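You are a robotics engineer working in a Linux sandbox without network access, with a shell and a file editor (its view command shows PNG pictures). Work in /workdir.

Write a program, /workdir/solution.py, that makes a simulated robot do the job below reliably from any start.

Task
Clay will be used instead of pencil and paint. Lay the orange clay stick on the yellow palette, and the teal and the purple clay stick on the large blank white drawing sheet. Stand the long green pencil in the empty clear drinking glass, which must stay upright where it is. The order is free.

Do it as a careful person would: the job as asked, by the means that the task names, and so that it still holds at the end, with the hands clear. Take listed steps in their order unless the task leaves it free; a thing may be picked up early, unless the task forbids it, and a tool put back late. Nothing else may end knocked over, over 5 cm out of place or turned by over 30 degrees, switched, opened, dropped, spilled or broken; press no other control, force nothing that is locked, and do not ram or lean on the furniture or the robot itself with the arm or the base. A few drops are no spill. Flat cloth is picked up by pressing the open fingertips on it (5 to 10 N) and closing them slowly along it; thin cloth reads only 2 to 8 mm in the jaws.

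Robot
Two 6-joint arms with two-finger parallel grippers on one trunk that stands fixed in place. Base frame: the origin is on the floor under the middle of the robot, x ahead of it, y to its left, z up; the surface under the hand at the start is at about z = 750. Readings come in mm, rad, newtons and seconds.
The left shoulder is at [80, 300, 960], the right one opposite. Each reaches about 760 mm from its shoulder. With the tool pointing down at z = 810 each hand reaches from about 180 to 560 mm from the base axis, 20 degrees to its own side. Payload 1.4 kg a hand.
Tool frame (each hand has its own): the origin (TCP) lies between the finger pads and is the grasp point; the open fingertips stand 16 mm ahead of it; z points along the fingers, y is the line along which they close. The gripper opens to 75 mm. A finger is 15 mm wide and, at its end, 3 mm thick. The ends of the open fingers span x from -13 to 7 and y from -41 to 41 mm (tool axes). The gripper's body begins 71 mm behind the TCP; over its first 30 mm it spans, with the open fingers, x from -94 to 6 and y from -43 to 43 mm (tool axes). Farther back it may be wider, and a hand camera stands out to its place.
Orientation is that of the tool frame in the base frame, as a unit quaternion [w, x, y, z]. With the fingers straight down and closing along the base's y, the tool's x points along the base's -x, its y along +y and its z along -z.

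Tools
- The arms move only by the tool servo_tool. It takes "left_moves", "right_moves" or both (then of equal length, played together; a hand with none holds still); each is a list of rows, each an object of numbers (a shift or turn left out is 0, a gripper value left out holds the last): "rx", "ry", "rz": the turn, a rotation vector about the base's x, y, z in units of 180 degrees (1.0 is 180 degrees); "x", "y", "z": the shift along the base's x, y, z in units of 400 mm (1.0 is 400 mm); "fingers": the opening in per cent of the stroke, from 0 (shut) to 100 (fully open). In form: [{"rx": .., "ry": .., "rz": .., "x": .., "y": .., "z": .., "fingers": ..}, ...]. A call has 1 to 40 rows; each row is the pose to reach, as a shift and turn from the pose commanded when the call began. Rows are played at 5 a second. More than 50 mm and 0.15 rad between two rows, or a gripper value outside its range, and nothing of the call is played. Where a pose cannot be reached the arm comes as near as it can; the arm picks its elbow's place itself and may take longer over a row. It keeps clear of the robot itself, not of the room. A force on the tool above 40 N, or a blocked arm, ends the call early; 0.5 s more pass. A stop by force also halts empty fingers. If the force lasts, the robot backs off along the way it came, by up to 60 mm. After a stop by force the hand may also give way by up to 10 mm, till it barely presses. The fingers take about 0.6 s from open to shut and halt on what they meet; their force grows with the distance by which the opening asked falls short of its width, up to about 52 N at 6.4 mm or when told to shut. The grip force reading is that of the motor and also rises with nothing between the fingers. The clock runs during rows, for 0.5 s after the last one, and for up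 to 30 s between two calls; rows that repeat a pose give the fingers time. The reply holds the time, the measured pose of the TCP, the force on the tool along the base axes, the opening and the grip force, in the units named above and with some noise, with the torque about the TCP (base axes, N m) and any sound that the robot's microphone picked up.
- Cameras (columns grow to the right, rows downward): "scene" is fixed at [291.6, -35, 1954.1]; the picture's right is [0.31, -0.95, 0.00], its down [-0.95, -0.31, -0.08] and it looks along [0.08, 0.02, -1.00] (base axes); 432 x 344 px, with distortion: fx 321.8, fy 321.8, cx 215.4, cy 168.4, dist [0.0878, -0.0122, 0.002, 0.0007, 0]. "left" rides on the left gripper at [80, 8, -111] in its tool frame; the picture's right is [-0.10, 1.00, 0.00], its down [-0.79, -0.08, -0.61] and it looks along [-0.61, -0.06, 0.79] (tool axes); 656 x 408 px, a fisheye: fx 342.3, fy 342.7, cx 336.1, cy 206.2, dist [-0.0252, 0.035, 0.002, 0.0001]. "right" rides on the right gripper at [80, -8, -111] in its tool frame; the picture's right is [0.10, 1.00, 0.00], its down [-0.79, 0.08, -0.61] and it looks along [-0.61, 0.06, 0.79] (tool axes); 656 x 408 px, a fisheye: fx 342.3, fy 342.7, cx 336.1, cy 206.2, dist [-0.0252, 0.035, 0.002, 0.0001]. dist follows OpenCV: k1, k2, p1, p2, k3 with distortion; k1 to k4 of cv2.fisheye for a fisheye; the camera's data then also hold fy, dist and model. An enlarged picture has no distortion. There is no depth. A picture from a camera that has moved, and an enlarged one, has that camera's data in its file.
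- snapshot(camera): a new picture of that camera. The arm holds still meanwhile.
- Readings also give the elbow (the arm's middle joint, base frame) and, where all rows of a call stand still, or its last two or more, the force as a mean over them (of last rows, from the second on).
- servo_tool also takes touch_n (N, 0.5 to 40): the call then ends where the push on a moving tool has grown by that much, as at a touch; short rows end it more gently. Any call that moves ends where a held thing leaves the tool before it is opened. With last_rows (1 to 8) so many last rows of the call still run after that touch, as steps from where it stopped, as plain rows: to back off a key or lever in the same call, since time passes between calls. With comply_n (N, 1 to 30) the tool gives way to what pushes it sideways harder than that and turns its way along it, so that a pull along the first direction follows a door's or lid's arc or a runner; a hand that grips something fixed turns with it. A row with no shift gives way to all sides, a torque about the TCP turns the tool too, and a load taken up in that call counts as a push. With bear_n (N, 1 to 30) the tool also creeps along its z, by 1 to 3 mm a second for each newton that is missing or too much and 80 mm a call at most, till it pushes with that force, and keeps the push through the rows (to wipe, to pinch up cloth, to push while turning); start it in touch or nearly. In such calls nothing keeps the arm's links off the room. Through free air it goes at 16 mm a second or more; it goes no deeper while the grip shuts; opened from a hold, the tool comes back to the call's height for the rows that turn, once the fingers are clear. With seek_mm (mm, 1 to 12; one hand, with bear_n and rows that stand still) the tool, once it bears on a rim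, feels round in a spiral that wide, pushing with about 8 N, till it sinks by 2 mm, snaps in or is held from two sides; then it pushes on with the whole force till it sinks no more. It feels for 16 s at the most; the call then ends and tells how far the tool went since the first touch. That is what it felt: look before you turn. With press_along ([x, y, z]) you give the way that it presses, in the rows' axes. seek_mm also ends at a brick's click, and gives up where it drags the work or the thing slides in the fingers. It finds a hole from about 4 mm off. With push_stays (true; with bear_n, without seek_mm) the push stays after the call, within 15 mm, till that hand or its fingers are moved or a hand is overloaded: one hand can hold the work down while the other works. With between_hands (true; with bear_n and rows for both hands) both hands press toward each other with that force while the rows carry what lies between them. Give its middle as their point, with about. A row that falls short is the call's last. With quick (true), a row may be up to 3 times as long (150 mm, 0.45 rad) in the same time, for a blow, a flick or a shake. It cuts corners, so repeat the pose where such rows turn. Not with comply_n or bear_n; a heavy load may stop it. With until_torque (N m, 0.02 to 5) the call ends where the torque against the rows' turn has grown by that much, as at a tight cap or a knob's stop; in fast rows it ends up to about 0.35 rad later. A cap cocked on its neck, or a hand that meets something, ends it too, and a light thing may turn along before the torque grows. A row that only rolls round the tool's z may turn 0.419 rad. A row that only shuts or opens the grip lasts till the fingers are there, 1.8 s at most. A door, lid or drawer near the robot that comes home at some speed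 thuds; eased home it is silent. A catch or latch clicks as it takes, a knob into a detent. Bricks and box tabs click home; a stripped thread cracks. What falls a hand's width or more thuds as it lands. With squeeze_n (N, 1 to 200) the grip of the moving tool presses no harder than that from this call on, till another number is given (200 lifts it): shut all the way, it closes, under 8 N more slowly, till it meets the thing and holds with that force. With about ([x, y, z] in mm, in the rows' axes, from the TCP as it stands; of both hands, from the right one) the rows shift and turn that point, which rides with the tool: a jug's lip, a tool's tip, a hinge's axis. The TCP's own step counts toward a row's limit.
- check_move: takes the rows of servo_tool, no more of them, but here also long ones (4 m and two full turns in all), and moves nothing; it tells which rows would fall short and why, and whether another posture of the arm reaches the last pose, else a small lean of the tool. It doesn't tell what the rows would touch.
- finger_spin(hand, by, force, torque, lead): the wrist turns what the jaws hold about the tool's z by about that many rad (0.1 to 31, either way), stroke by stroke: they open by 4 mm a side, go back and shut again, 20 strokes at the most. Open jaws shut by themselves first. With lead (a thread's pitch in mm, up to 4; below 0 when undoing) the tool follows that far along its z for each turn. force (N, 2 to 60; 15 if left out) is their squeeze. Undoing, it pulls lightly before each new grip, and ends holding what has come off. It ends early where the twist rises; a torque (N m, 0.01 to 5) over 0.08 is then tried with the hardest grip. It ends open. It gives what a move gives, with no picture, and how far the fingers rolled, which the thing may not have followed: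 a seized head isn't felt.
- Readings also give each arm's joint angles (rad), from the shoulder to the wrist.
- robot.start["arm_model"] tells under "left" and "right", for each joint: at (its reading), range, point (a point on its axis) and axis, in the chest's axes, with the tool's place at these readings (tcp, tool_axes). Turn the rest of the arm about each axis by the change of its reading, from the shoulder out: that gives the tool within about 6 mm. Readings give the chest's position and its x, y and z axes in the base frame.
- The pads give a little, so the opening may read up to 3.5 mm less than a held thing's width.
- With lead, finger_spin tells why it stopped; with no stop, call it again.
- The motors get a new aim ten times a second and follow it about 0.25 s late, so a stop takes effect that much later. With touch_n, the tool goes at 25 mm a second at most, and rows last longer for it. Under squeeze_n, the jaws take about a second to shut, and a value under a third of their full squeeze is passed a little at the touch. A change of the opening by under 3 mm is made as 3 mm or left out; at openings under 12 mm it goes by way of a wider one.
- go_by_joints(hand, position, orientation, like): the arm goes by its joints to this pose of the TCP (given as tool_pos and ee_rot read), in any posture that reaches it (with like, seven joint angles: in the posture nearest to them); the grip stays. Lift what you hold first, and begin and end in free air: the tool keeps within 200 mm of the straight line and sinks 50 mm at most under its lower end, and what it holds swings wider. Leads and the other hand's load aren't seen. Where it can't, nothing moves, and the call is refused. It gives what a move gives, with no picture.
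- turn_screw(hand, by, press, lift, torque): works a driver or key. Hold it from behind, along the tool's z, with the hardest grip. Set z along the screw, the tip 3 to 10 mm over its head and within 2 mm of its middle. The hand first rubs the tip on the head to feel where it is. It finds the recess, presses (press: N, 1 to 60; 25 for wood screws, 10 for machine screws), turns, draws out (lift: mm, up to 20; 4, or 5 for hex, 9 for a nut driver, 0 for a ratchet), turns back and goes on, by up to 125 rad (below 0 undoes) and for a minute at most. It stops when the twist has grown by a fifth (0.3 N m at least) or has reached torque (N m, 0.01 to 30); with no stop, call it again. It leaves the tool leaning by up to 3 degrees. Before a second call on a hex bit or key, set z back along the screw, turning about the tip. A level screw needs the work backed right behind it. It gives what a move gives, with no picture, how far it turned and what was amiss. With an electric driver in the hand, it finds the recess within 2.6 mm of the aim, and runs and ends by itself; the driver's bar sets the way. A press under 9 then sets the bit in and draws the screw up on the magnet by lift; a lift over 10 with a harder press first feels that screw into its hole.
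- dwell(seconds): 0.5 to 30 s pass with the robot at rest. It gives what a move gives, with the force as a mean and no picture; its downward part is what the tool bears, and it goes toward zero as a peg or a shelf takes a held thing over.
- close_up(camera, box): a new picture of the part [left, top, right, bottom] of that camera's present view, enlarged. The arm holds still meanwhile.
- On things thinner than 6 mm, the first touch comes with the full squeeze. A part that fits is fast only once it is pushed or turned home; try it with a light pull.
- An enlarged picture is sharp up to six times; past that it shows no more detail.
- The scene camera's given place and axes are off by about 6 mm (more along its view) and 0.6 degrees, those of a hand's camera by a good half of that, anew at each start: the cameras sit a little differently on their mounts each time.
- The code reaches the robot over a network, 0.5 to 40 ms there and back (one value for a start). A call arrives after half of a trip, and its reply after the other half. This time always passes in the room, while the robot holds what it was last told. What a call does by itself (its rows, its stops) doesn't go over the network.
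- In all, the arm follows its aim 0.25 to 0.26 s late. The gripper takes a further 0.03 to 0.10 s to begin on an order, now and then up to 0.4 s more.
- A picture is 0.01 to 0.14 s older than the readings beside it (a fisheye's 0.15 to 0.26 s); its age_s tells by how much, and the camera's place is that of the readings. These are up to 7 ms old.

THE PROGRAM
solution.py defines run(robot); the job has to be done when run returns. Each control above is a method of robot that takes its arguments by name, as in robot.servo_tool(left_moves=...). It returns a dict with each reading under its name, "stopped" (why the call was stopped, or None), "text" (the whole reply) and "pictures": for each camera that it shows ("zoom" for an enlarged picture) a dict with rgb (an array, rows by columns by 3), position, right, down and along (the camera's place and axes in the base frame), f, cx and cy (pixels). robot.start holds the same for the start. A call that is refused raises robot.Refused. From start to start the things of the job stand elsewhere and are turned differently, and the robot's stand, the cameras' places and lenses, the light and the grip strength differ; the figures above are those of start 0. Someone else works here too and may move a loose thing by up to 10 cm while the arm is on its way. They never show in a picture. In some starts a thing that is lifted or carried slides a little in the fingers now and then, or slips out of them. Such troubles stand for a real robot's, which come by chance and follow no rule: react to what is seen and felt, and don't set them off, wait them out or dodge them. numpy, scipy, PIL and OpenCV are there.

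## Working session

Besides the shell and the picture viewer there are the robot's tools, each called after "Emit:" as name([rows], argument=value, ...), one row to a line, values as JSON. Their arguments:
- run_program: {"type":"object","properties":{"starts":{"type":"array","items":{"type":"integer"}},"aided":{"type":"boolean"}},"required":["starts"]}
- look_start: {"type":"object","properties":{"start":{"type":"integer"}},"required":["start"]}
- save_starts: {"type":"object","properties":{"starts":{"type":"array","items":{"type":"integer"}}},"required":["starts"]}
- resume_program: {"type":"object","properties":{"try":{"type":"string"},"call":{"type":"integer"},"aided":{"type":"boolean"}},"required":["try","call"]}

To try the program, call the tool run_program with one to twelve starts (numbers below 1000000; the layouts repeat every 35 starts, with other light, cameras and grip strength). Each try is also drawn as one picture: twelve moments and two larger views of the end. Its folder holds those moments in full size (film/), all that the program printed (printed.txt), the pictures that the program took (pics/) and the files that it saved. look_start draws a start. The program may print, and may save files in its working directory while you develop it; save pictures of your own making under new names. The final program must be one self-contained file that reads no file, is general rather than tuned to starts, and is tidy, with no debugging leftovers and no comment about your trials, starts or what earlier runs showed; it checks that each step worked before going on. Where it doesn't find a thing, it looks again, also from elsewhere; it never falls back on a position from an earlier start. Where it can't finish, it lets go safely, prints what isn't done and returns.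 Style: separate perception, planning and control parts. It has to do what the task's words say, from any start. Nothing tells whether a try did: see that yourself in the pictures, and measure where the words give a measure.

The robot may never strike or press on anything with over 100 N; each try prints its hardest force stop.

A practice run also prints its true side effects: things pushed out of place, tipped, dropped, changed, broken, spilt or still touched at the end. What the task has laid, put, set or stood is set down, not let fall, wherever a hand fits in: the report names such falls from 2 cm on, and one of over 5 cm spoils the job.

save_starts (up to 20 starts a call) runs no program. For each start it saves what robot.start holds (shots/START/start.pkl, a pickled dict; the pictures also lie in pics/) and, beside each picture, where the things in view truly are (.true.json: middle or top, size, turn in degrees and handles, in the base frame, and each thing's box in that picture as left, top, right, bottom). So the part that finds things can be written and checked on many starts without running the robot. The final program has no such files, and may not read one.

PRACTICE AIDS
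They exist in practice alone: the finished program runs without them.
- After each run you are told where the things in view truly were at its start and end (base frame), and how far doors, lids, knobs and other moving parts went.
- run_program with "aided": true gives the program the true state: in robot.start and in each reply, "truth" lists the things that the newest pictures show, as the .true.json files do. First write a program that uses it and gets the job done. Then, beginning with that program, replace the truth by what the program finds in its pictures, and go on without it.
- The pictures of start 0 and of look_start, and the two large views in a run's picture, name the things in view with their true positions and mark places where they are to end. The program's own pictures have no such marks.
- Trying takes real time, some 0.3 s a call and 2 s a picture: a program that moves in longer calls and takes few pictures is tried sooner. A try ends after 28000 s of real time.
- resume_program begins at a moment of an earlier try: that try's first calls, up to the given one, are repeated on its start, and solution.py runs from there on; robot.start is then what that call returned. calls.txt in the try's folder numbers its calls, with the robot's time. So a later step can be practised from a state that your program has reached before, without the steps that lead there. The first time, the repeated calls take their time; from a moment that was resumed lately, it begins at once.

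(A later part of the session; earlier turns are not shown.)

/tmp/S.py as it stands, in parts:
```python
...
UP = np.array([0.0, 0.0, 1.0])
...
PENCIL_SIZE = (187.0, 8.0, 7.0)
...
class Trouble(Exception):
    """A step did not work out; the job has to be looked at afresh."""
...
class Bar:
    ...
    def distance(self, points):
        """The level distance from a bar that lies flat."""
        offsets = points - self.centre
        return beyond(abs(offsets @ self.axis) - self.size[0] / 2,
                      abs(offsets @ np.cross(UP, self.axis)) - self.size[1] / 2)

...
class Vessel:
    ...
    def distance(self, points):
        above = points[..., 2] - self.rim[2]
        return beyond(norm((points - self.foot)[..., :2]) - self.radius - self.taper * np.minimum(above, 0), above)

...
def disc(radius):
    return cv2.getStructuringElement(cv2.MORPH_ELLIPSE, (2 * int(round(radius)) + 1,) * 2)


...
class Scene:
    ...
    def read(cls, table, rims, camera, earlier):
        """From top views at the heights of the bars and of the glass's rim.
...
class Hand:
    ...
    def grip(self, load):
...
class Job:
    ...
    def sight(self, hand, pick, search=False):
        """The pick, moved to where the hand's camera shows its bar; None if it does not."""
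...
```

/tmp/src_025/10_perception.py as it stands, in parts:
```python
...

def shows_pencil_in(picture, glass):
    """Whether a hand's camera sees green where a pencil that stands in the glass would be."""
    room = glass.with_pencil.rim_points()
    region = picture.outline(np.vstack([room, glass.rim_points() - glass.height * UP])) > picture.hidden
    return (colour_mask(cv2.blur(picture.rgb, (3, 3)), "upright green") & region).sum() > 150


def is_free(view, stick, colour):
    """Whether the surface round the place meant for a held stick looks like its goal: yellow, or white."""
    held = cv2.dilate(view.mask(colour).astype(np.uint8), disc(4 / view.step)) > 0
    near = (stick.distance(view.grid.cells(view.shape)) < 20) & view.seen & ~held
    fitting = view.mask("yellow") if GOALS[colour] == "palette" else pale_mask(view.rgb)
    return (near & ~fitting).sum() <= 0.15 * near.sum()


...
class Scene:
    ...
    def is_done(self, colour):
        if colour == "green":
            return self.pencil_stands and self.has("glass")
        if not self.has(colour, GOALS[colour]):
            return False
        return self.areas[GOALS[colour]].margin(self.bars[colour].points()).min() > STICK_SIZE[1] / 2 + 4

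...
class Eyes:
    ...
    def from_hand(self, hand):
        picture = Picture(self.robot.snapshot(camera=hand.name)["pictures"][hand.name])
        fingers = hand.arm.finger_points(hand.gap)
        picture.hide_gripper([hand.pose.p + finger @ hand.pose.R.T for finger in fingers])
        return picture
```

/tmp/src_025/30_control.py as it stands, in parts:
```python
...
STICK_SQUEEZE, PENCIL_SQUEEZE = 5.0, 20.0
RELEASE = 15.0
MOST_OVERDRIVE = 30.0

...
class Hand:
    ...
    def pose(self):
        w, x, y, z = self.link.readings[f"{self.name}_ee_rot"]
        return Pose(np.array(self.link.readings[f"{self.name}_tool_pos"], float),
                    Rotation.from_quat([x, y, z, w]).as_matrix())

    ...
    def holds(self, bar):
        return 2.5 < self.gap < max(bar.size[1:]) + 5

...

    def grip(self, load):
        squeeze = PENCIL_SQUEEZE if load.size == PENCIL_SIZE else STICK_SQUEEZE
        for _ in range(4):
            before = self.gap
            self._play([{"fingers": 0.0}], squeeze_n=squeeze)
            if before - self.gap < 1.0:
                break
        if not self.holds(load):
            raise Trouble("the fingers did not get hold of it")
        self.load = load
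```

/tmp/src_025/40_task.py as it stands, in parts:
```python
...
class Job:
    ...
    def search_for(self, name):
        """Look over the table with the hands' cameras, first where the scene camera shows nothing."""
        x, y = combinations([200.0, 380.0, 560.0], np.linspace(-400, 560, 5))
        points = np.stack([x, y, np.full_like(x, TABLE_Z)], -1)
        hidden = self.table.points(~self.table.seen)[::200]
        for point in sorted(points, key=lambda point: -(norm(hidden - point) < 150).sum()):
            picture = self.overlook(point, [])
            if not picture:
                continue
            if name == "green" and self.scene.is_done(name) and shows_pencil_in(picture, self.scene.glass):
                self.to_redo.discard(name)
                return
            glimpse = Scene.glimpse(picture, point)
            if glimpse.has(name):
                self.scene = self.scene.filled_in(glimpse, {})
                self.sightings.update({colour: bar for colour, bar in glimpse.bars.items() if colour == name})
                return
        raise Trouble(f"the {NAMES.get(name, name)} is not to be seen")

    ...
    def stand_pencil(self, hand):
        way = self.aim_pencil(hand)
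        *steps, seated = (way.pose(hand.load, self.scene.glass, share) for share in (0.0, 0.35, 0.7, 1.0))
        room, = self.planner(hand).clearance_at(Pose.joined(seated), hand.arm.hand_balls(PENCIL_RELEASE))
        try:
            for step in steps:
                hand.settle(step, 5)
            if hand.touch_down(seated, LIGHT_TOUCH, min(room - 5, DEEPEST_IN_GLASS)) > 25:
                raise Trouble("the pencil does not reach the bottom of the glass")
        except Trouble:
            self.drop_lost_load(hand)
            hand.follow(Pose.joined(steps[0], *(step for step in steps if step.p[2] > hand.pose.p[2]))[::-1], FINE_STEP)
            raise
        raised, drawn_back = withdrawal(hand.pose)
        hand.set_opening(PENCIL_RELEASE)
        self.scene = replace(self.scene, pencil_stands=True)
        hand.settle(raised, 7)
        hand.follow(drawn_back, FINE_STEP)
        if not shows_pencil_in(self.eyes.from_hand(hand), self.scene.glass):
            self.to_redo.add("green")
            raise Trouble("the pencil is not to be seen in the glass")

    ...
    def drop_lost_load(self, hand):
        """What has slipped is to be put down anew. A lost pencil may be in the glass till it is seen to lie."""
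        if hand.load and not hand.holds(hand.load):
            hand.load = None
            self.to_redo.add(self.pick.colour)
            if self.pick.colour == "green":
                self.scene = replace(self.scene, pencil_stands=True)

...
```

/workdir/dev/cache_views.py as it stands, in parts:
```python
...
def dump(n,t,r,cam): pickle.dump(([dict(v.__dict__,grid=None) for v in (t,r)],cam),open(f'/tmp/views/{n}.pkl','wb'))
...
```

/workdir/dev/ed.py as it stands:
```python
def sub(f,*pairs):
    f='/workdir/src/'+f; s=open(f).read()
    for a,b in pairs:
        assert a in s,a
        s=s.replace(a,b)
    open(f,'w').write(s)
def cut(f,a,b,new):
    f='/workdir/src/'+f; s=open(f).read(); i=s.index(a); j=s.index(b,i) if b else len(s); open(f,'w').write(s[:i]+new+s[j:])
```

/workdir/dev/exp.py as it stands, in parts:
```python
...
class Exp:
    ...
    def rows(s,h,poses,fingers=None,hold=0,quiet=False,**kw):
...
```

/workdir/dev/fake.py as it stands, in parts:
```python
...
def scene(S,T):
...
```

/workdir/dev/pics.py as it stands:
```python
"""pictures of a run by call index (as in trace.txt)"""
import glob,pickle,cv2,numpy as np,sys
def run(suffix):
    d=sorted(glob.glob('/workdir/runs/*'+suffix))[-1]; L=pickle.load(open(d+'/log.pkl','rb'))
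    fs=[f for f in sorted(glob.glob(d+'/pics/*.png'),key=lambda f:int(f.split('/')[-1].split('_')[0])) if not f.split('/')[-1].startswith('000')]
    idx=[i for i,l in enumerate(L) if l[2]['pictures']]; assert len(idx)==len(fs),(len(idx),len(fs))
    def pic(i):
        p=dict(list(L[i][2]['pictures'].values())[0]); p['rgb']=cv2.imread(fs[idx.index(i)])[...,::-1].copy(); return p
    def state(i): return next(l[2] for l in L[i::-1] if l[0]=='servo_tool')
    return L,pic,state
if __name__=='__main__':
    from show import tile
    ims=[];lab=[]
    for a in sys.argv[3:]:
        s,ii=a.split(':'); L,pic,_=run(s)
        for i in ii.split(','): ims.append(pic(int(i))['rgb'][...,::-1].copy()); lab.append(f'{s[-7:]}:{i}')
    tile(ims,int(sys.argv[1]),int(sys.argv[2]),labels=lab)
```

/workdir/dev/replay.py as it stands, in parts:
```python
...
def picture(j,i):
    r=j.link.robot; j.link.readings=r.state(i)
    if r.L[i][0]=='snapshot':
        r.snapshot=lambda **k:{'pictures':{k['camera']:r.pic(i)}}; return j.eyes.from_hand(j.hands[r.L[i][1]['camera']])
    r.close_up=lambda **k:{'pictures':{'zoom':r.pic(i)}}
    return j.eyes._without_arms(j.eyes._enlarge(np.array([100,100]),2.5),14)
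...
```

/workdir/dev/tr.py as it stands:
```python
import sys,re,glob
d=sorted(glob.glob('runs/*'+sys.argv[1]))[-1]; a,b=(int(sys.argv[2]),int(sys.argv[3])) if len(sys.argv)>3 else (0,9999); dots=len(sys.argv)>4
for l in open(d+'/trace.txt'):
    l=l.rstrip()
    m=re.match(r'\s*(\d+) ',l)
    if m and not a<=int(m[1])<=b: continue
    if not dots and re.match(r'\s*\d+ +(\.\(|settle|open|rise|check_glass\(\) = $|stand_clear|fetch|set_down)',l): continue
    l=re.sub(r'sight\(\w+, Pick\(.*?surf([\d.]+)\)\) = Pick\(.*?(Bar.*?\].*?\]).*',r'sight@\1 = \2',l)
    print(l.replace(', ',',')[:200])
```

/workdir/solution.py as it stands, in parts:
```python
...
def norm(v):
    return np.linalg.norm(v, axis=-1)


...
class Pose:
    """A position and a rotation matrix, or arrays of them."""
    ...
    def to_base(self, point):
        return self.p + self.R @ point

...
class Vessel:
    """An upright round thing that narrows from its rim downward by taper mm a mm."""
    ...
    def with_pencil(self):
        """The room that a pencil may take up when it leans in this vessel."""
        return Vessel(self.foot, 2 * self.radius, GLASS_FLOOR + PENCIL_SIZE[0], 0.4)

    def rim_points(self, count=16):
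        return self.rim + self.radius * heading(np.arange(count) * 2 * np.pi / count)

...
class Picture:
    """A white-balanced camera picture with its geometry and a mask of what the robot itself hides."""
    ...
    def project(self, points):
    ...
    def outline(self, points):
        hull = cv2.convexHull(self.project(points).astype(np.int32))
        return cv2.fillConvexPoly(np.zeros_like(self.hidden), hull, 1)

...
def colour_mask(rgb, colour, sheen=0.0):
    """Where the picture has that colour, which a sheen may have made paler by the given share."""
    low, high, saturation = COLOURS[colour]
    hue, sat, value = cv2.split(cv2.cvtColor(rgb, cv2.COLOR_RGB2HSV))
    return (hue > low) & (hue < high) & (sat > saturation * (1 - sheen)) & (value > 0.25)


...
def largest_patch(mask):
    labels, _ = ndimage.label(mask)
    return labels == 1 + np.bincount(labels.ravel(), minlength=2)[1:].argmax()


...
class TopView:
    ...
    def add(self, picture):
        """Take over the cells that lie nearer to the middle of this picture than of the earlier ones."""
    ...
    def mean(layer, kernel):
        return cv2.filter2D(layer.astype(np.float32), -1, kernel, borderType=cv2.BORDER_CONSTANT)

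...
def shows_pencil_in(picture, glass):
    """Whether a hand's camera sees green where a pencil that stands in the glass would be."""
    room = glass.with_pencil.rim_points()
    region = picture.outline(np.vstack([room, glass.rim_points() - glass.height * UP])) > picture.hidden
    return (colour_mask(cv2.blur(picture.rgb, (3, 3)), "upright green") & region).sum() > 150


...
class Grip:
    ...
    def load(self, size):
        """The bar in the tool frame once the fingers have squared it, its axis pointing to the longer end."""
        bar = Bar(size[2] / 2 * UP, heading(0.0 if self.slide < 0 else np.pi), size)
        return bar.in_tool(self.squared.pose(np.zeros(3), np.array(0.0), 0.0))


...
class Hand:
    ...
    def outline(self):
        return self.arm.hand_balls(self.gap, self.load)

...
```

View /workdir/viz/a.png

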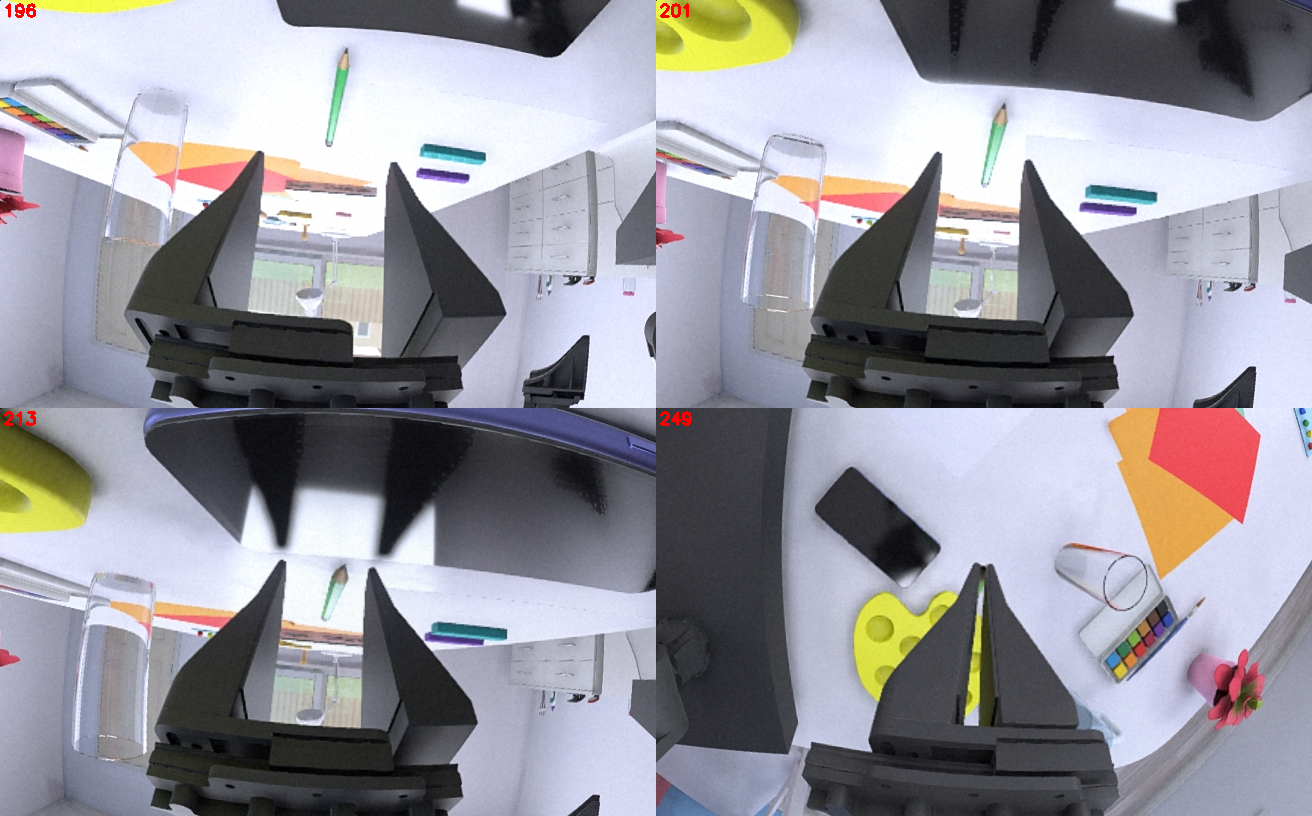

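```bash
cd /workdir && sed -n 60,123p src/20_arm.py; cat runs/025_start249685/pics/000_right.json | head -c 900; echo; cat runs/025_start249685/pics/213_right.json | head -c 900; ls shots | wc -l
```

```text
        bend = np.arccos(np.clip(cosine, -1, 1))
        rise = np.angle(span) + np.arctan2(self.fore * np.sin(bend), self.upper + self.fore * np.cos(bend))
        return np.stack([azimuth, -rise, bend, rise - bend - pitch, swing, roll], -1), abs(cosine) < 1

    def posture(self, pose):
        return self._solve(pose)[0]

    def slack(self, posture):
        """The angle left to the nearest joint limit, to the stretched elbow or to the wrist's singularity."""
        to_limit = np.minimum(posture - self.limits[:, 0], self.limits[:, 1] - posture).min(-1)
        return np.minimum(to_limit, np.minimum(posture[..., 2] - 0.3, 1.4 - abs(posture[..., 4])))

    def reach(self, pose):
        """The slack at these poses; negative where they are out of reach."""
        posture, solved = self._solve(pose)
        return np.where(solved, self.slack(posture), -1.0)

    def _chain(self, posture):
        azimuth, dip, bend, flex = np.moveaxis(posture[..., :4], -1, 0)
        pitch = -dip - bend - flex
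        elbow = self.shoulder + self.upper * np.exp(-1j * dip)
        knuckle = elbow + self.fore * np.exp(-1j * (dip + bend))
        wrist = knuckle + self.link * np.exp(1j * pitch)
        plane = np.stack([self.shoulder + 0 * elbow, elbow, knuckle, wrist, wrist + 70 * np.exp(1j * pitch)], -1)
        return self.base + plane.real[..., None] * heading(azimuth)[..., None, :] + plane.imag[..., None] * UP, pitch

    def pose(self, posture):
        chain, pitch = self._chain(posture)
        R = (turn_about("z", posture[..., 0]) @ turn_about("y", -pitch) @ turn_about("x", posture[..., 4])
             @ TOOL_DOWN @ turn_about("z", posture[..., 5]))
        return Pose(chain[..., 3, :] - R @ self.wrist, R)

    @staticmethod
    def finger_points(gap):
        """For each finger, points on its faces in the tool frame."""
        return np.array([[(x, side * (gap / 2 + y), z) for z, back, front, thick in FINGER_SECTIONS for y in (0, thick)
                          for x in np.linspace(back, front, 2 + int((front - back) / 22))] for side in (-1, 1)])

    def hand_balls(self, gap, load=None):
        """Rows (x, y, z, radius) in the tool frame that outline the hand, its camera and a bar that it holds."""
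        balls = [(*point, 0) for point in self.finger_points(gap).reshape(-1, 3)]
        balls += [(x, y, z, 0) for x, y, z in product(np.linspace(-98, 10, 5), (-45, 0, 45), (-62, -90))]
        balls += [(-44, 0, z, 31) for z in (-105, -135)] + [(-86, 0, -98, 16)]
        balls += [(x, self.side * x / 10, -125, 6) for x in (0, 20, 40, 60)] + [(87, self.side * 8, -122, 17)]
        if load:
            balls += [(*point, load.size[2] / 2) for point in load.points(int(load.size[0] / 12))]
        return np.array(balls, float)

    def balls(self, posture, in_tool):
        """Centres and radii of the given balls in the tool frame, followed by balls along the arm's links."""
        chain, _ = self._chain(posture)
        pose = self.pose(posture)
        hand = pose.p[..., None, :] + in_tool[:, :3] @ np.swapaxes(pose.R, -1, -2)
        link, share, radii = np.array(ARM_BALLS).T
        first, second = chain[..., link.astype(int), :], chain[..., link.astype(int) + 1, :]
        return np.concatenate([hand, first + (second - first) * share[:, None]], -2), np.r_[in_tool[:, 3], radii]

    @staticmethod
    def own_clearance(centres, radii):
        """The gap between the hand and the upper arm, given the result of balls."""
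        hand = slice(-len(ARM_BALLS))
        upper = [i - len(ARM_BALLS) for i, (link, _, _) in enumerate(ARM_BALLS) if link == 0]
        gaps = norm(centres[..., hand, None, :] - centres[..., None, upper, :]) - radii[hand, None] - radii[upper]
        return gaps.min((-2, -1))
{"position": [315.0, -310.0, 996.0], "right": [-0.0971, 0.9952, -0.0063], "down": [0.7959, 0.0815, 0.5998], "along": [0.5975, 0.0532, -0.8001], "f": 342.3, "cx": 336.1, "cy": 206.2, "fy": 342.7, "dist": [-0.0252, 0.035, 0.002, 0.0001], "model": "fisheye", "age_s": 0.207}
{"position": [256.4, -272.8, 786.8], "right": [-0.7357, 0.6735, -0.072], "down": [0.0838, 0.196, 0.9771], "along": [0.6721, 0.7127, -0.2006], "f": 342.3, "cx": 336.1, "cy": 206.2, "fy": 342.7, "dist": [-0.0252, 0.035, 0.002, 0.0001], "model": "fisheye", "age_s": 0.213}35
```

```bash
cd /workdir && cat > dev/t_tips.py <<'E'
"""where the fingertips show in the start pictures, against where the camera data put them"""
import sys,glob,json,cv2,numpy as np; sys.path[:0]=['/workdir']
import solution as S
AX={'left':np.array([[-0.10,1.0,0],[-0.79,-0.08,-0.61],[-0.61,-0.06,0.79]]),'right':np.array([[0.10,1.0,0],[-0.79,0.08,-0.61],[-0.61,0.06,0.79]])}
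def tips(f,hand,gap=75.):
    d=json.load(open(f+'.json')); d['rgb']=cv2.imread(f+'.png')[...,::-1]
    d['position']=[80,8 if hand=='left' else -8,-111]; d['right'],d['down'],d['along']=AX[hand]/S.norm(AX[hand])[:,None]
    p=S.Picture(d); out=[]
    sm=cv2.blur(p.rgb,(3,3)); dark=(sm.max(2)<0.6)&(np.ptp(sm,axis=2)<0.14)
    for s in (-1,1):
        e=p.project(np.array([7,s*(gap/2+1.5),16.])); x,y=e.astype(int)
        w=dark[y-25:y+30,x-25:x+25]; m=S.largest_patch(w); px=np.argwhere(m)
        top=px[px[:,0]<=px[:,0].min()+2].mean(0)
        out.append(np.array([top[1]+x-25,px[:,0].min()+y-25])-e)
    return np.array(out)
if __name__=='__main__':
    seen=set(); R={'left':[],'right':[]}
    for d in sorted(glob.glob('runs/0*')):
        n=d.split('start')[1]
        if n in seen or d[5:8]=='026': continue
        seen.add(n)
        for h in R:
            try: t=tips(d+'/pics/000_'+h,h)
            except Exception as e: continue
            R[h].append(t.ravel())
            if n in('249685','95599','86568','392071','79038'): print(n,h,t.round(1).tolist())
    for h in R: print(h,len(R[h]),np.percentile(R[h],[5,25,50,75,95],axis=0).round(1),sep='\n')
E
python dev/t_tips.py
```

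```text
86568 left [[8.2, 8.9], [11.2, 9.4]]
86568 right [[-8.1, -2.6], [5.2, -3.1]]
392071 left [[-2.1, 0.9], [0.7, -0.6]]
392071 right [[-3.6, -4.6], [-4.1, -4.1]]
79038 left [[-5.6, 4.9], [-2.4, 3.4]]
79038 right [[-4.9, 5.4], [-5.5, 4.9]]
249685 left [[4.9, 2.9], [1.0, 3.4]]
249685 right [[-12.3, -5.6], [-8.2, -6.1]]
95599 left [[-0.6, 0.9], [-6.8, 0.4]]
95599 right [[-12.2, -6.6], [-5.2, -7.1]]
left
125
[[-10.1  -4.9  -8.1  -5.6]
 [ -3.6  -1.1  -2.4  -1.6]
 [ -1.4   1.9  -0.    1.4]
 [  1.8   4.9   3.1   5.4]
 [  8.2   9.9   7.5  10.4]]
right
125
[[-11.3  -5.6  -9.1  -6.1]
 [ -5.5  -2.6  -4.7  -2.1]
 [ -2.3   1.4  -1.3   0.9]
 [  1.1   5.4   3.7   4.9]
 [  7.6  10.2   7.6   9.7]]
```

```bash
cd /workdir && cat > dev/t_tips2.py <<'E'
"""consistency of the fingertips' pixel offset within a run"""
import sys,glob,json,cv2,numpy as np; sys.path[:0]=['/workdir','/workdir/dev']
import solution as S
from scipy.spatial.transform import Rotation
from pics import run
def apex_offset(picture, pixel, half=22):
    smooth=cv2.blur(picture.rgb,(3,3)); dark=(smooth.max(2)<0.6)&(np.ptp(smooth,axis=2)<0.14)
    low=np.round(pixel).astype(int)-half
    w=dark[low[1]:low[1]+2*half+12,low[0]:low[0]+2*half]
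    cells=np.argwhere(S.largest_patch(w))[:,::-1]
    if len(cells)<60: return None
    top=cells[:,1].min(); end=cells[cells[:,1]<top+5]
    if top==0 or np.ptp(end[:,0])>14 or cells[:,1].max()<len(w)-1: return None
    return low+[end[:,0].mean(),top]-pixel
res=[];nn=0;nf=0;out={}
for d in sorted(glob.glob('runs/0*')):
    if d[5:8]<'014': continue
    try: L,pic,state=run(d[5:])
    except Exception as e: continue
    O={'left':[],'right':[]}
    for i,l in enumerate(L):
        if l[0]!='snapshot': continue
        h=l[1]['camera']; st=state(i); gap=st[h+'_finger_gap']
        if gap<25: continue
        w,x,y,z=st[h+'_ee_rot']; P=S.Pose(np.array(st[h+'_tool_pos']),Rotation.from_quat([x,y,z,w]).as_matrix())
        p=S.Picture(pic(i))
        for s in(-1,1):
            o=apex_offset(p,p.project(P.to_base([7,s*(gap/2+1.5),16.]))); nn+=1
            if o is None: nf+=1
            else: O[h].append((s,*o))
    for h,o in O.items():
        if len(o)>3:
            o=np.array(o); m=np.median(o[:,1:],0); res+=[(a[0],*(a[1:]-m)) for a in o]; out[d[5:],h]=m
res=np.array(res); print(nn,nf)
for s in(-1,1): print(s,np.percentile(res[res[:,0]==s,1:],[0,1,5,25,50,75,95,99,100],axis=0).round(1).T)
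import pickle; pickle.dump(out,open('/tmp/tips.pkl','wb'))
print(np.percentile(list(out.values()),[5,25,50,75,95],axis=0).round(1).T)
E
time python dev/t_tips2.py
```

```text
1922 248
-1 [[-20.2  -6.8  -4.5  -1.7  -0.5   0.4   3.3  22.9  26.9]
 [-27.5 -21.4  -3.7  -0.9  -0.1   0.6   2.5   4.3   6.2]]
1 [[-30.3 -20.   -7.6  -0.8   0.7   2.3   5.7   7.8  10.7]
 [-34.1 -21.   -7.1  -0.7   0.1   0.9   3.2   5.3  16.9]]
[[-8.8 -4.2 -0.9  3.6  9.6]
 [-4.8 -1.8  2.3  5.5 10. ]]
real	1m30.171s
user	1m25.311s
sys	0m0.798s
```

```bash
cd /workdir && cat > dev/t_tips3.py <<'E'
import re,glob,numpy as np,pickle
off=pickle.load(open('/tmp/tips.pkl','rb')); rows=[]
for d in sorted(glob.glob('runs/0*')):
    if d[5:8]<'014': continue
    try: T=open(d+'/trace.txt').read().split('\n')
    except Exception: continue
    for i,l in enumerate(T):
        if not re.match(r'\s*\d+ +grip\(',l): continue
        s=next(x for x in T[i::-1] if 'sight(' in x)
        hand=re.search(r'sight\((\w+)',s)[1]
        f=re.findall(r'p(-?\d+) r(-?\d+) y\S+ m\d+ surf([\d.]+)',s)
        h=np.nan
        if 'green' in s:
          for k in range(i+1,len(T)):
            if 'grip(' in T[k]: break
            if 'open(50.0)' in T[k] and re.search(r' = -?[\d.]+$',T[k-1]): h=float(T[k-1].split('=')[-1]); break
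        if (d[5:],hand) in off and len(f)>1: rows.append((int(f[0][0]),'green' in s,float(f[1][2])-float(f[0][2]),h,off[d[5:],hand][1]))
a=np.array(rows,float)
for g in (0,1):
  for lo,hi in((-30,15),(15,50)):
    b=a[(a[:,1]==g)&(a[:,0]>lo)&(a[:,0]<hi)]
    if len(b)<4: continue
    print('green',g,'pitch',lo,hi,len(b),'cam-felt sd',b[:,2].std().round(1),'corr dy',np.corrcoef(b[:,2],b[:,4])[0,1].round(2),np.polyfit(b[:,4],b[:,2],1).round(2))
    b=b[np.isfinite(b[:,3])]
    if len(b)>3: print('    h sd',b[:,3].std().round(1),'corr',np.corrcoef(b[:,3],b[:,4])[0,1].round(2),np.polyfit(b[:,4],b[:,3],1).round(2))
E
python dev/t_tips3.py
```

```text
green 0 pitch -30 15 81 cam-felt sd 2.7 corr dy 0.21 [0.11 0.49]
green 0 pitch 15 50 51 cam-felt sd 2.2 corr dy 0.53 [ 0.24 -0.47]
green 1 pitch -30 15 20 cam-felt sd 0.4 corr dy 0.12 [0.01 0.04]
    h sd 10.4 corr 0.4 [ 0.78 -2.53]
green 1 pitch 15 50 17 cam-felt sd 2.1 corr dy 0.21 [ 0.11 -0.77]
    h sd 2.9 corr -0.11 [-0.08 -8.73]
```

```bash
cd /workdir && cat > dev/t_inglass.py <<'E'
"""shape of the green seen after standing the pencil"""
import sys,glob,re,cv2,numpy as np,pickle,os; sys.path[:0]=['/workdir','/workdir/dev']
import solution as S
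from pics import run
if not os.path.exists('/tmp/inglass.pkl'):
  cases=[]
  for d in sorted(glob.glob('runs/0*')):
    if d[5:8]<'014': continue
    try: L,pic,state=run(d[5:]); T=open(d+'/trace.txt').read().split('\n')
    except Exception as e: continue
    for k,l in enumerate(T):
        if 'open(50.0)' in l:
            m=next((re.search(r'V\[([-\d.]+), ([-\d.]+)\]',x) for x in T[k::-1] if re.search(r'low .*V\[',x)),None)
            i=int(l.split()[0]); j=next((j for j in range(i,min(i+9,len(L))) if L[j][0]=='snapshot'),None)
            if m and j: cases.append((d[6:],pic(j),(float(m[1]),float(m[2]))))
  pickle.dump(cases,open('/tmp/inglass.pkl','wb'))
cases=pickle.load(open('/tmp/inglass.pkl','rb'))
def shape(picture,glass):
    room = glass.with_pencil.rim_points()
    region = picture.outline(np.vstack([room, glass.rim_points() - glass.height * S.UP])) > picture.hidden
    green=S.colour_mask(cv2.blur(picture.rgb, (3, 3)), "upright green") & region
    px=np.argwhere(S.largest_patch(green)&green)
    if len(px)<5: return green.sum(),0,0,0
    scale=S.norm(glass.rim-picture.position)/picture.focal[0]
    t,l=np.sqrt(12*np.linalg.eigvalsh(np.cov(px.T)))*scale
    return int(green.sum()),len(px),round(t,1),round(l,1)
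if __name__=='__main__':
  R=[]
  for n,p,g in cases:
    G=S.Vessel(np.array([*g,750.]),31,132,.04); R.append((*shape(S.Picture(p),G),n,S.shows_pencil_in(S.Picture(p),G)))
  print(len(R),sum(r[-1] for r in R)); print(np.percentile([r[:4] for r in R],[0,5,25,50,95,100],axis=0).round(1))
  print(sorted(R,key=lambda r:r[3]/max(r[2],.1))[:6]); print(sorted(R,key=lambda r:r[3])[:4])
  import json
  for f in glob.glob('runs/025_start249685/pics/2[2-4]*t.png'):
    d=json.load(open(f[:-4]+'.json')); d['rgb']=cv2.imread(f)[...,::-1]; G=S.Vessel(np.array([*eval(sys.argv[1]),750.]),31,132,.04); print(f[-13:],shape(S.Picture(d),G),S.shows_pencil_in(S.Picture(d),G))
E
python - <<'E'
import json
for t in json.load(open('/workdir/shots/30/pics/000_scene.true.json')) if isinstance(json.load(open('/workdir/shots/30/pics/000_scene.true.json')),list) else json.load(open('/workdir/shots/30/pics/000_scene.true.json')).values():
    s=str(t)
    if 'glass' in s: print(s[:300])
E
```

```text
[{'name': 'clay stick', 'centre': [439.0, -241.0, 755.0], 'corners': [[418.0, -211.0, 755.0], [406.0, -226.0, 755.0], [459.0, -270.0, 755.0], [471.0, -255.0, 755.0]], 'top_z': 759.0, 'box': [235, 146, 243, 168]}, {'name': 'paint palette', 'centre': [337.0, -355.0, 756.0], 'size': [178.0, 214.0, 12.0
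```

```bash
cd /workdir && python - <<'E'
import json
J=json.load(open('/workdir/shots/30/pics/000_scene.true.json'))
L=J if isinstance(J,list) else next(v for v in J.values() if isinstance(v,list))
for t in L:
    if any(k in t['name'] for k in('glass','pencil','phone')): print(str(t)[:200])
E
time python dev/t_inglass.py "(477,229)"
```

```text
{'name': 'pencil', 'centre': [408.0, -104.0, 753.0], 'size': [187.0, 8.0, 7.0], 'yaw': -136.0, 'tilt': 0, 'foot_top_z': [750.0, 757.0], 'box': [178, 183, 240, 194]}
{'name': 'water glass', 'centre': [527.0, -213.0, 816.0], 'size': [62.0, 60.0, 132.0], 'yaw': 172.0, 'tilt': 0, 'foot_top_z': [750.0, 882.0], 'box': [204, 110, 226, 149]}
{'name': 'mobile phone', 'centre': [269.0, -189.0, 754.0], 'size': [153.0, 71.0, 8.0], 'yaw': 142.0, 'tilt': 0, 'foot_top_z': [750.0, 758.0], 'box': [248, 184, 274, 235]}
{'name': 'phone power button', 'centre': [238.0, -209.0, 754.0], 'moves': 'slides', 'axis': [0.62, 0.79, 0.0], 'now': -0.0, 'shut_open': [0.0, 1.0]}
{'name': 'phone volume button', 'centre': [215.0, -190.0, 754.0], 'moves': 'slides', 'axis': [0.62, 0.79, 0.0], 'now': -0.0, 'shut_open': [0.0, 1.0]}
37 36
[[1.9000e+01 1.8000e+01 2.4000e+00 4.0000e+00]
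 [7.6240e+02 6.5160e+02 6.4000e+00 3.2600e+01]
 [1.3310e+03 1.0400e+03 6.8000e+00 5.5000e+01]
 [1.6870e+03 1.3830e+03 7.3000e+00 7.4000e+01]
 [2.3058e+03 2.3058e+03 1.1600e+01 1.1760e+02]
 [2.4080e+03 2.4080e+03 2.7300e+01 1.2330e+02]]
[(19, 18, np.float64(2.4), np.float64(4.0), '20_start86568', np.False_), (1790, 1790, np.float64(27.3), np.float64(70.2), '14_start152', np.True_), (696, 554, np.float64(7.9), np.float64(26.8), '14_start151', np.True_), (1855, 1855, np.float64(22.2), np.float64(84.4), '18_start183', np.True_), (779, 779, np.float64(7.7), np.float64(34.1), '18_start179', np.True_), (930, 930, np.float64(7.8), np.float64(45.1), '21_start63', np.True_)]
[(19, 18, np.float64(2.4), np.float64(4.0), '20_start86568', np.False_), (696, 554, np.float64(7.9), np.float64(26.8), '14_start151', np.True_), (779, 779, np.float64(7.7), np.float64(34.1), '18_start179', np.True_), (792, 792, np.float64(6.6), np.float64(39.3), '24_start79038', np.True_)]
240_right.png (np.int64(0), 0, 0, 0) False
/231_left.png (np.int64(0), 0, 0, 0) False
249_right.png (np.int64(0), 0, 0, 0) False
237_right.png (np.int64(0), 0, 0, 0) False
243_right.png (np.int64(0), 0, 0, 0) False
/228_left.png (np.int64(0), 0, 0, 0) False
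/234_left.png (np.int64(0), 0, 0, 0) False
/246_left.png (np.int64(0), 0, 0, 0) False
real	0m3.092s
user	0m3.069s
sys	0m0.213s
```

```bash
cd /workdir && for g in "(527,-213)" "(535,-205)" "(520,-222)"; do python dev/t_inglass.py "$g" | tail -8 | grep -v "(0), 0"; echo; done
```

```text
249_right.png (114, 114, np.float64(10.7), np.float64(12.2)) False
243_right.png (11, 11, np.float64(3.6), np.float64(6.0)) False
/234_left.png (27, 27, np.float64(6.4), np.float64(17.6)) False

243_right.png (11, 11, np.float64(3.7), np.float64(6.2)) False
/234_left.png (47, 47, np.float64(6.2), np.float64(30.8)) False

249_right.png (242, 242, np.float64(10.9), np.float64(25.8)) True
243_right.png (11, 11, np.float64(3.5), np.float64(5.9)) False
/234_left.png (12, 12, np.float64(6.4), np.float64(8.5)) False
```

```bash
cd /workdir && python - <<'E'
import re
s=open('dev/t_inglass.py').read()
s=s.replace("px=np.argwhere(S.largest_patch(green)&green)","scale=S.norm(glass.rim-picture.position)/picture.focal[0]\n    px=np.argwhere(S.largest_patch(cv2.dilate(green.astype(np.uint8),S.disc(4/scale)))&green)")
open('dev/t_inglass.py','w').write(s)
E
python dev/t_inglass.py "(520,-222)" | grep -v "(0), 0" | sed 's/np.float64//g'; cat dev/ed.py
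```

```text
37 36
[[1.9000e+01 1.8000e+01 2.4000e+00 4.0000e+00]
 [7.6240e+02 6.5160e+02 6.4000e+00 3.2600e+01]
 [1.3310e+03 1.0980e+03 6.8000e+00 5.8200e+01]
 [1.6870e+03 1.3920e+03 7.3000e+00 7.4000e+01]
 [2.3058e+03 2.3058e+03 2.4600e+01 1.1760e+02]
 [2.4080e+03 2.4080e+03 3.0400e+01 1.2330e+02]]
[(19, 18, (2.4), (4.0), '20_start86568', np.False_), (1790, 1790, (27.3), (70.2), '14_start152', np.True_), (1796, 1796, (30.4), (85.8), '18_start180', np.True_), (1712, 1712, (23.9), (70.5), '16_start167', np.True_), (696, 554, (7.9), (26.8), '14_start151', np.True_), (1855, 1855, (22.2), (84.4), '18_start183', np.True_)]
[(19, 18, (2.4), (4.0), '20_start86568', np.False_), (696, 554, (7.9), (26.8), '14_start151', np.True_), (779, 779, (7.7), (34.1), '18_start179', np.True_), (792, 792, (6.6), (39.3), '24_start79038', np.True_)]
249_right.png (242, 242, (10.9), (25.8)) True
243_right.png (11, 11, (3.5), (5.9)) False
/234_left.png (12, 12, (6.4), (8.5)) False
def sub(f,*pairs):
    f='/workdir/src/'+f; s=open(f).read()
    for a,b in pairs:
        assert a in s,a
        s=s.replace(a,b)
    open(f,'w').write(s)
def cut(f,a,b,new):
    f='/workdir/src/'+f; s=open(f).read(); i=s.index(a); j=s.index(b,i) if b else len(s); open(f,'w').write(s[:i]+new+s[j:])
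```

```bash
cd /workdir && python - <<'E'
import sys; sys.path[:0]=['dev']
from ed import *
sub('30_control.py',
("RELEASE = 15.0\n","RELEASE, EMPTY_GAP = 15.0, 1.2\n"),
("return 2.5 < self.gap < max(bar.size[1:]) + 5","return EMPTY_GAP < self.gap < max(bar.size[1:]) + 5"),
("""    def grip(self, load):
        squeeze""","""    def grip(self, load):
        \"\"\"Shut the fingers on a bar. If they come much closer than it is thick, they have only its point or edge.\"\"\"
        squeeze"""),
("        if not self.holds(load):\n            raise Trouble(\"the fingers did not get hold of it\")","        if not self.holds(load) or self.gap < 0.6 * min(load.size[1:]):\n            raise Trouble(\"the fingers did not get hold of it\")"))
cut('10_perception.py','def shows_pencil_in','def is_free','''def green_length_in(picture, glass):
    """The length of the largest green thing that a hand's camera sees where a pencil in the glass would be."""
    room = np.vstack([glass.with_pencil.rim_points(), glass.rim_points() - glass.height * UP])
    green = colour_mask(cv2.blur(picture.rgb, (3, 3)), "upright green") & (picture.outline(room) > picture.hidden)
    scale = norm(glass.rim - picture.position) / picture.focal[0]
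    pixels = np.argwhere(green & largest_patch(cv2.dilate(green.astype(np.uint8), disc(4 / scale))))
    return scale * norm(np.ptp(pixels, axis=0)) if len(pixels) > 100 else 0.0


''')
sub('40_task.py',
("self.scene.is_done(name) and shows_pencil_in(picture, self.scene.glass):","self.scene.is_done(name) and green_length_in(picture, self.scene.glass) > 50:"),
("if not shows_pencil_in(self.eyes.from_hand(hand), self.scene.glass):","if green_length_in(self.eyes.from_hand(hand), self.scene.glass) < 20:"),
('''"""What has slipped is to be put down anew. A lost pencil may be in the glass till it is seen to lie."""''','''"""What has slipped is to be put down anew. A pencil lost near the glass may be in it till it is seen to lie."""'''),
('''            if self.pick.colour == "green":
                self.scene = replace(self.scene, pencil_stands=True)''','''            if self.pick.colour == "green" and self.scene.glass.distance(hand.pose.p) < PENCIL_SIZE[0]:
                self.scene = replace(self.scene, pencil_stands=True)'''))
E
awk 'length>120{print FILENAME": "FNR": "length}' src/*.py; sed -i 's/S.shows_pencil_in/S.green_length_in/g' dev/t_inglass.py; dev/build.sh dev; python dev/t_inglass.py "(520,-222)" | grep -v "(0), 0" | sed 's/np.float64//g' | tail -4 | cut -c1-400
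```

```text
1914 solution.py
[(19, 18, (2.4), (4.0), '20_start86568', 0.0), (696, 554, (7.9), (26.8), '14_start151', (31.99574522135715)), (779, 779, (7.7), (34.1), '18_start179', (37.30662611421769)), (792, 792, (6.6), (39.3), '24_start79038', (40.59543085958967))]
249_right.png (242, 242, (10.9), (25.8)) 34.109616579001695
243_right.png (11, 11, (3.5), (5.9)) 0.0
/234_left.png (12, 12, (6.4), (8.5)) 0.0
```

Emit:
run_program(starts=[249685,95599,104681])

```text
start 249685: the program ran to its end; ended at 271 s after 253 calls; force stops 0; side effects: none; picture: runs/027_start249685/film.png
truly, at the start (base frame, mm): clay stick middle [439.0, -241.0, 755.0]; paint palette middle [337.0, -355.0, 756.0], turned 45.0 degrees; clay stick middle [552.0, -14.0, 755.0]; drawing sheet middle [374.0, 64.0, 750.0], its own corners [[550.0, 112.0, 750.0], [388.0, 245.0, 750.0], [199.0, 16.0, 750.0], [361.0, -117.0, 750.0]], 100% lying open; clay stick middle [481.0, 240.0, 755.0]; pencil middle [408.0, -104.0, 753.0], turned -136.0 degrees; water glass middle [527.0, -213.0, 816.0], turned 172.0 degrees; mobile phone middle [269.0, -189.0, 754.0], turned 142.0 degrees; water jug middle [554.0, -440.0, 815.0], turned 175.0 degrees; phone power button middle [238.0, -209.0, 754.0], slid to -0.0 (shut 0.0, open 1.0); phone volume button middle [215.0, -190.0, 754.0], slid to -0.0 (shut 0.0, open 1.0); paint box middle [665.0, -304.0, 758.0], turned 47.0 degrees; modelling clay box middle [681.0, 195.0, 760.0], turned 140.0 degrees; clay tray middle [682.0, 195.0, 754.0], slid to -0.0 (shut 0.0, open 150.0); clay box flap middle [743.0, 144.0, 759.0], turned to 0.0 degrees (shut 0.0, open 170.0); art brush middle [767.0, -329.0, 755.0], turned 47.0 degrees
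truly, at the end (base frame, mm): clay stick middle [346.0, -381.0, 767.0]; paint palette middle [334.0, -356.0, 756.0], turned 45.0 degrees; clay stick middle [360.0, 37.0, 755.0]; drawing sheet middle [370.0, 57.0, 750.0], its own corners [[544.0, 110.0, 750.0], [378.0, 238.0, 750.0], [197.0, 3.0, 750.0], [363.0, -125.0, 750.0]], 100% lying open; clay stick middle [413.0, 112.0, 755.0]; pencil middle [525.0, -229.0, 847.0], turned 122.0 degrees; water glass middle [527.0, -213.0, 816.0], turned 172.0 degrees; mobile phone middle [269.0, -189.0, 754.0], turned 142.0 degrees
truly, parts that move: phone power button slides from 0 (shut) to 1 (open) mm: -0 at the start, -0 to -0 on the way, -0 at the end; phone volume button slides from 0 (shut) to 1 (open) mm: -0 at the start, -0 to -0 on the way, -0 at the end; clay tray slides from 0 (shut) to 150 (open) mm: -0 at the start, -0 to -0 on the way, -0 at the end; clay box flap turns from 0 (shut) to 170 (open) degrees: 0 at the start, 0 to 0 on the way, 0 at the end
Looking again: the fingers did not get hold of it.
calls 253 real 486s

start 95599: the program ran to its end; ended at 715 s after 509 calls; force stops 0; side effects: none; picture: runs/027_start95599/film.png
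truly, at the start (base frame, mm): clay stick middle [474.0, -205.0, 755.0]; paint palette middle [298.0, -343.0, 756.0], turned -177.0 degrees; clay stick middle [587.0, 21.0, 755.0]; drawing sheet middle [410.0, 99.0, 750.0], its own corners [[585.0, 147.0, 750.0], [423.0, 281.0, 750.0], [234.0, 52.0, 750.0], [396.0, -82.0, 750.0]], 100% lying open; clay stick middle [516.0, 276.0, 755.0]; pencil middle [470.0, -142.0, 753.0], turned -46.0 degrees; water glass middle [591.0, -105.0, 816.0], turned 176.0 degrees; mobile phone middle [305.0, -153.0, 754.0], turned 142.0 degrees; phone power button middle [273.0, -174.0, 754.0], slid to -0.0 (shut 0.0, open 1.0); water jug middle [589.0, -405.0, 815.0], turned 175.0 degrees; phone volume button middle [250.0, -155.0, 754.0], slid to -0.0 (shut 0.0, open 1.0); paint box middle [700.0, -269.0, 758.0], turned 47.0 degrees; modelling clay box middle [717.0, 231.0, 760.0], turned 140.0 degrees; clay tray middle [717.0, 230.0, 754.0], slid to -0.0 (shut 0.0, open 150.0); pale paper sheet middle [757.0, 141.0, 750.0], its own corners [[935.0, 105.0, 750.0], [850.0, 297.0, 750.0], [579.0, 176.0, 750.0], [664.0, -16.0, 750.0]], 100% lying open; clay box flap middle [778.0, 180.0, 759.0], turned to 0.0 degrees (shut 0.0, open 170.0)
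truly, at the end (base frame, mm): clay stick middle [299.0, -358.0, 767.0]; paint palette middle [298.0, -343.0, 756.0], turned -177.0 degrees; clay stick middle [400.0, 79.0, 755.0]; drawing sheet middle [412.0, 102.0, 750.0], its own corners [[584.0, 163.0, 750.0], [412.0, 284.0, 750.0], [241.0, 41.0, 750.0], [412.0, -80.0, 750.0]], 100% lying open; clay stick middle [385.0, 14.0, 755.0]; pencil middle [582.0, -119.0, 848.0], turned 51.0 degrees; water glass middle [591.0, -105.0, 816.0], turned 176.0 degrees; phone volume button middle [250.0, -155.0, 754.0], slid to -0.0 (shut 0.0, open 1.0); mobile phone middle [305.0, -153.0, 754.0], turned 142.0 degrees; sketch book middle [-115.0, -723.0, 959.0], turned 47.0 degrees; sketch book middle [-98.0, -748.0, 941.0], turned 45.0 degrees
truly, parts that move: phone power button slides from 0 (shut) to 1 (open) mm: -0 at the start, -0 to -0 on the way, -0 at the end; phone volume button slides from 0 (shut) to 1 (open) mm: -0 at the start, -0 to -0 on the way, -0 at the end; clay tray slides from 0 (shut) to 150 (open) mm: -0 at the start, -0 to -0 on the way, -0 at the end; clay box flap turns from 0 (shut) to 170 (open) degrees: 0 at the start, 0 to 0 on the way, 0 at the end
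Looking again: things round the orange clay stick are not where they were.
Looking again: things round the orange clay stick are not where they were.
Looking again: things round the orange clay stick are not where they were.
Looking again: things round the orange clay stick are not where they were.
Looking again: things round the orange clay stick are not where they were.
Looking again: things round the orange clay stick are not where they were.
Looking again: things round the orange clay stick are not where they were.
Looking again: things round the orange clay stick are not where they were.
Looking again: things round the orange clay stick are not where they were.
Looking again: things round the orange clay stick are not where they were.
Looking again: the pencil's low end is not to be seen.
Looking again: the pencil's low end is not to be seen.
calls 509 real 1087s

start 104681: the program ran to its end; ended at 292 s after 273 calls; force stops 0; side effects: none; picture: runs/027_start104681/film.png
truly, at the start (base frame, mm): clay stick middle [439.0, -241.0, 755.0]; paint palette middle [295.0, -391.0, 756.0], turned 114.0 degrees; clay stick middle [552.0, -14.0, 755.0]; drawing sheet middle [374.0, 64.0, 750.0], its own corners [[550.0, 112.0, 750.0], [388.0, 245.0, 750.0], [199.0, 16.0, 750.0], [361.0, -117.0, 750.0]], 100% lying open; clay stick middle [481.0, 240.0, 755.0]; pencil middle [446.0, -87.0, 753.0], turned 39.0 degrees; water glass middle [492.0, -161.0, 816.0], turned 32.0 degrees; water jug middle [554.0, -440.0, 815.0], turned 175.0 degrees; mobile phone middle [269.0, -189.0, 754.0], turned 142.0 degrees; phone power button middle [238.0, -209.0, 754.0], slid to -0.0 (shut 0.0, open 1.0); phone volume button middle [215.0, -190.0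, 754.0], slid to -0.0 (shut 0.0, open 1.0); paint box middle [665.0, -304.0, 758.0], turned 47.0 degrees; modelling clay box middle [681.0, 195.0, 760.0], turned 140.0 degrees; clay tray middle [682.0, 195.0, 754.0], slid to -0.0 (shut 0.0, open 150.0); clay box flap middle [743.0, 144.0, 759.0], turned to 0.0 degrees (shut 0.0, open 170.0); pale paper sheet middle [722.0, 105.0, 750.0], its own corners [[900.0, 70.0, 750.0], [815.0, 262.0, 750.0], [543.0, 141.0, 750.0], [629.0, -51.0, 750.0]], 100% lying open
truly, at the end (base frame, mm): clay stick middle [291.0, -396.0, 767.0]; paint palette middle [295.0, -391.0, 756.0], turned 114.0 degrees; clay stick middle [380.0, 64.0, 755.0]; drawing sheet middle [376.0, 63.0, 750.0], its own corners [[548.0, 122.0, 750.0], [378.0, 245.0, 750.0], [204.0, 5.0, 750.0], [373.0, -119.0, 750.0]], 100% lying open; clay stick middle [425.0, 131.0, 755.0]; pencil middle [506.0, -153.0, 847.0], turned -164.0 degrees; water glass middle [492.0, -161.0, 816.0], turned 32.0 degrees; phone volume button middle [215.0, -190.0, 754.0], slid to -0.0 (shut 0.0, open 1.0); mobile phone middle [269.0, -189.0, 754.0], turned 142.0 degrees; water jug middle [554.0, -440.0, 815.0], turned 175.0 degrees
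truly, parts that move: phone power button slides from 0 (shut) to 1 (open) mm: -0 at the start, -0 to -0 on the way, -0 at the end; phone volume button slides from 0 (shut) to 1 (open) mm: -0 at the start, -0 to -0 on the way, -0 at the end; clay tray slides from 0 (shut) to 150 (open) mm: -0 at the start, -0 to -0 on the way, -0 at the end; clay box flap turns from 0 (shut) to 170 (open) degrees: 0 at the start, 0 to 0 on the way, 0 at the end
Looking again: there is no clear way.
calls 273 real 549s
```

```bash
cd /workdir; python dev/tr.py 027_start249685 | grep -n -E "green" | head -30 | cut -c1-190
```

```text
66:157 choose() = Pick(green,right,cost38.7,c82,Bar[416.7,-110.4,755.0][0.72,0.7,0.0],s-62 p40 r0 y0 m13 surf750.0)
80:185  sight(right,Pick(green,right,cost38.7,c82,Bar[394.8,-131.1,751.4][0.73,0.69,0.0],s-62 p40 r0 y0 m13 surf738.9)) =
87:198 choose() = Pick(green,right,cost37.8,c86,Bar[401.0,-132.2,755.0][0.71,0.7,0.0],s62 p0 r0 y0 m13 surf750.0)
```

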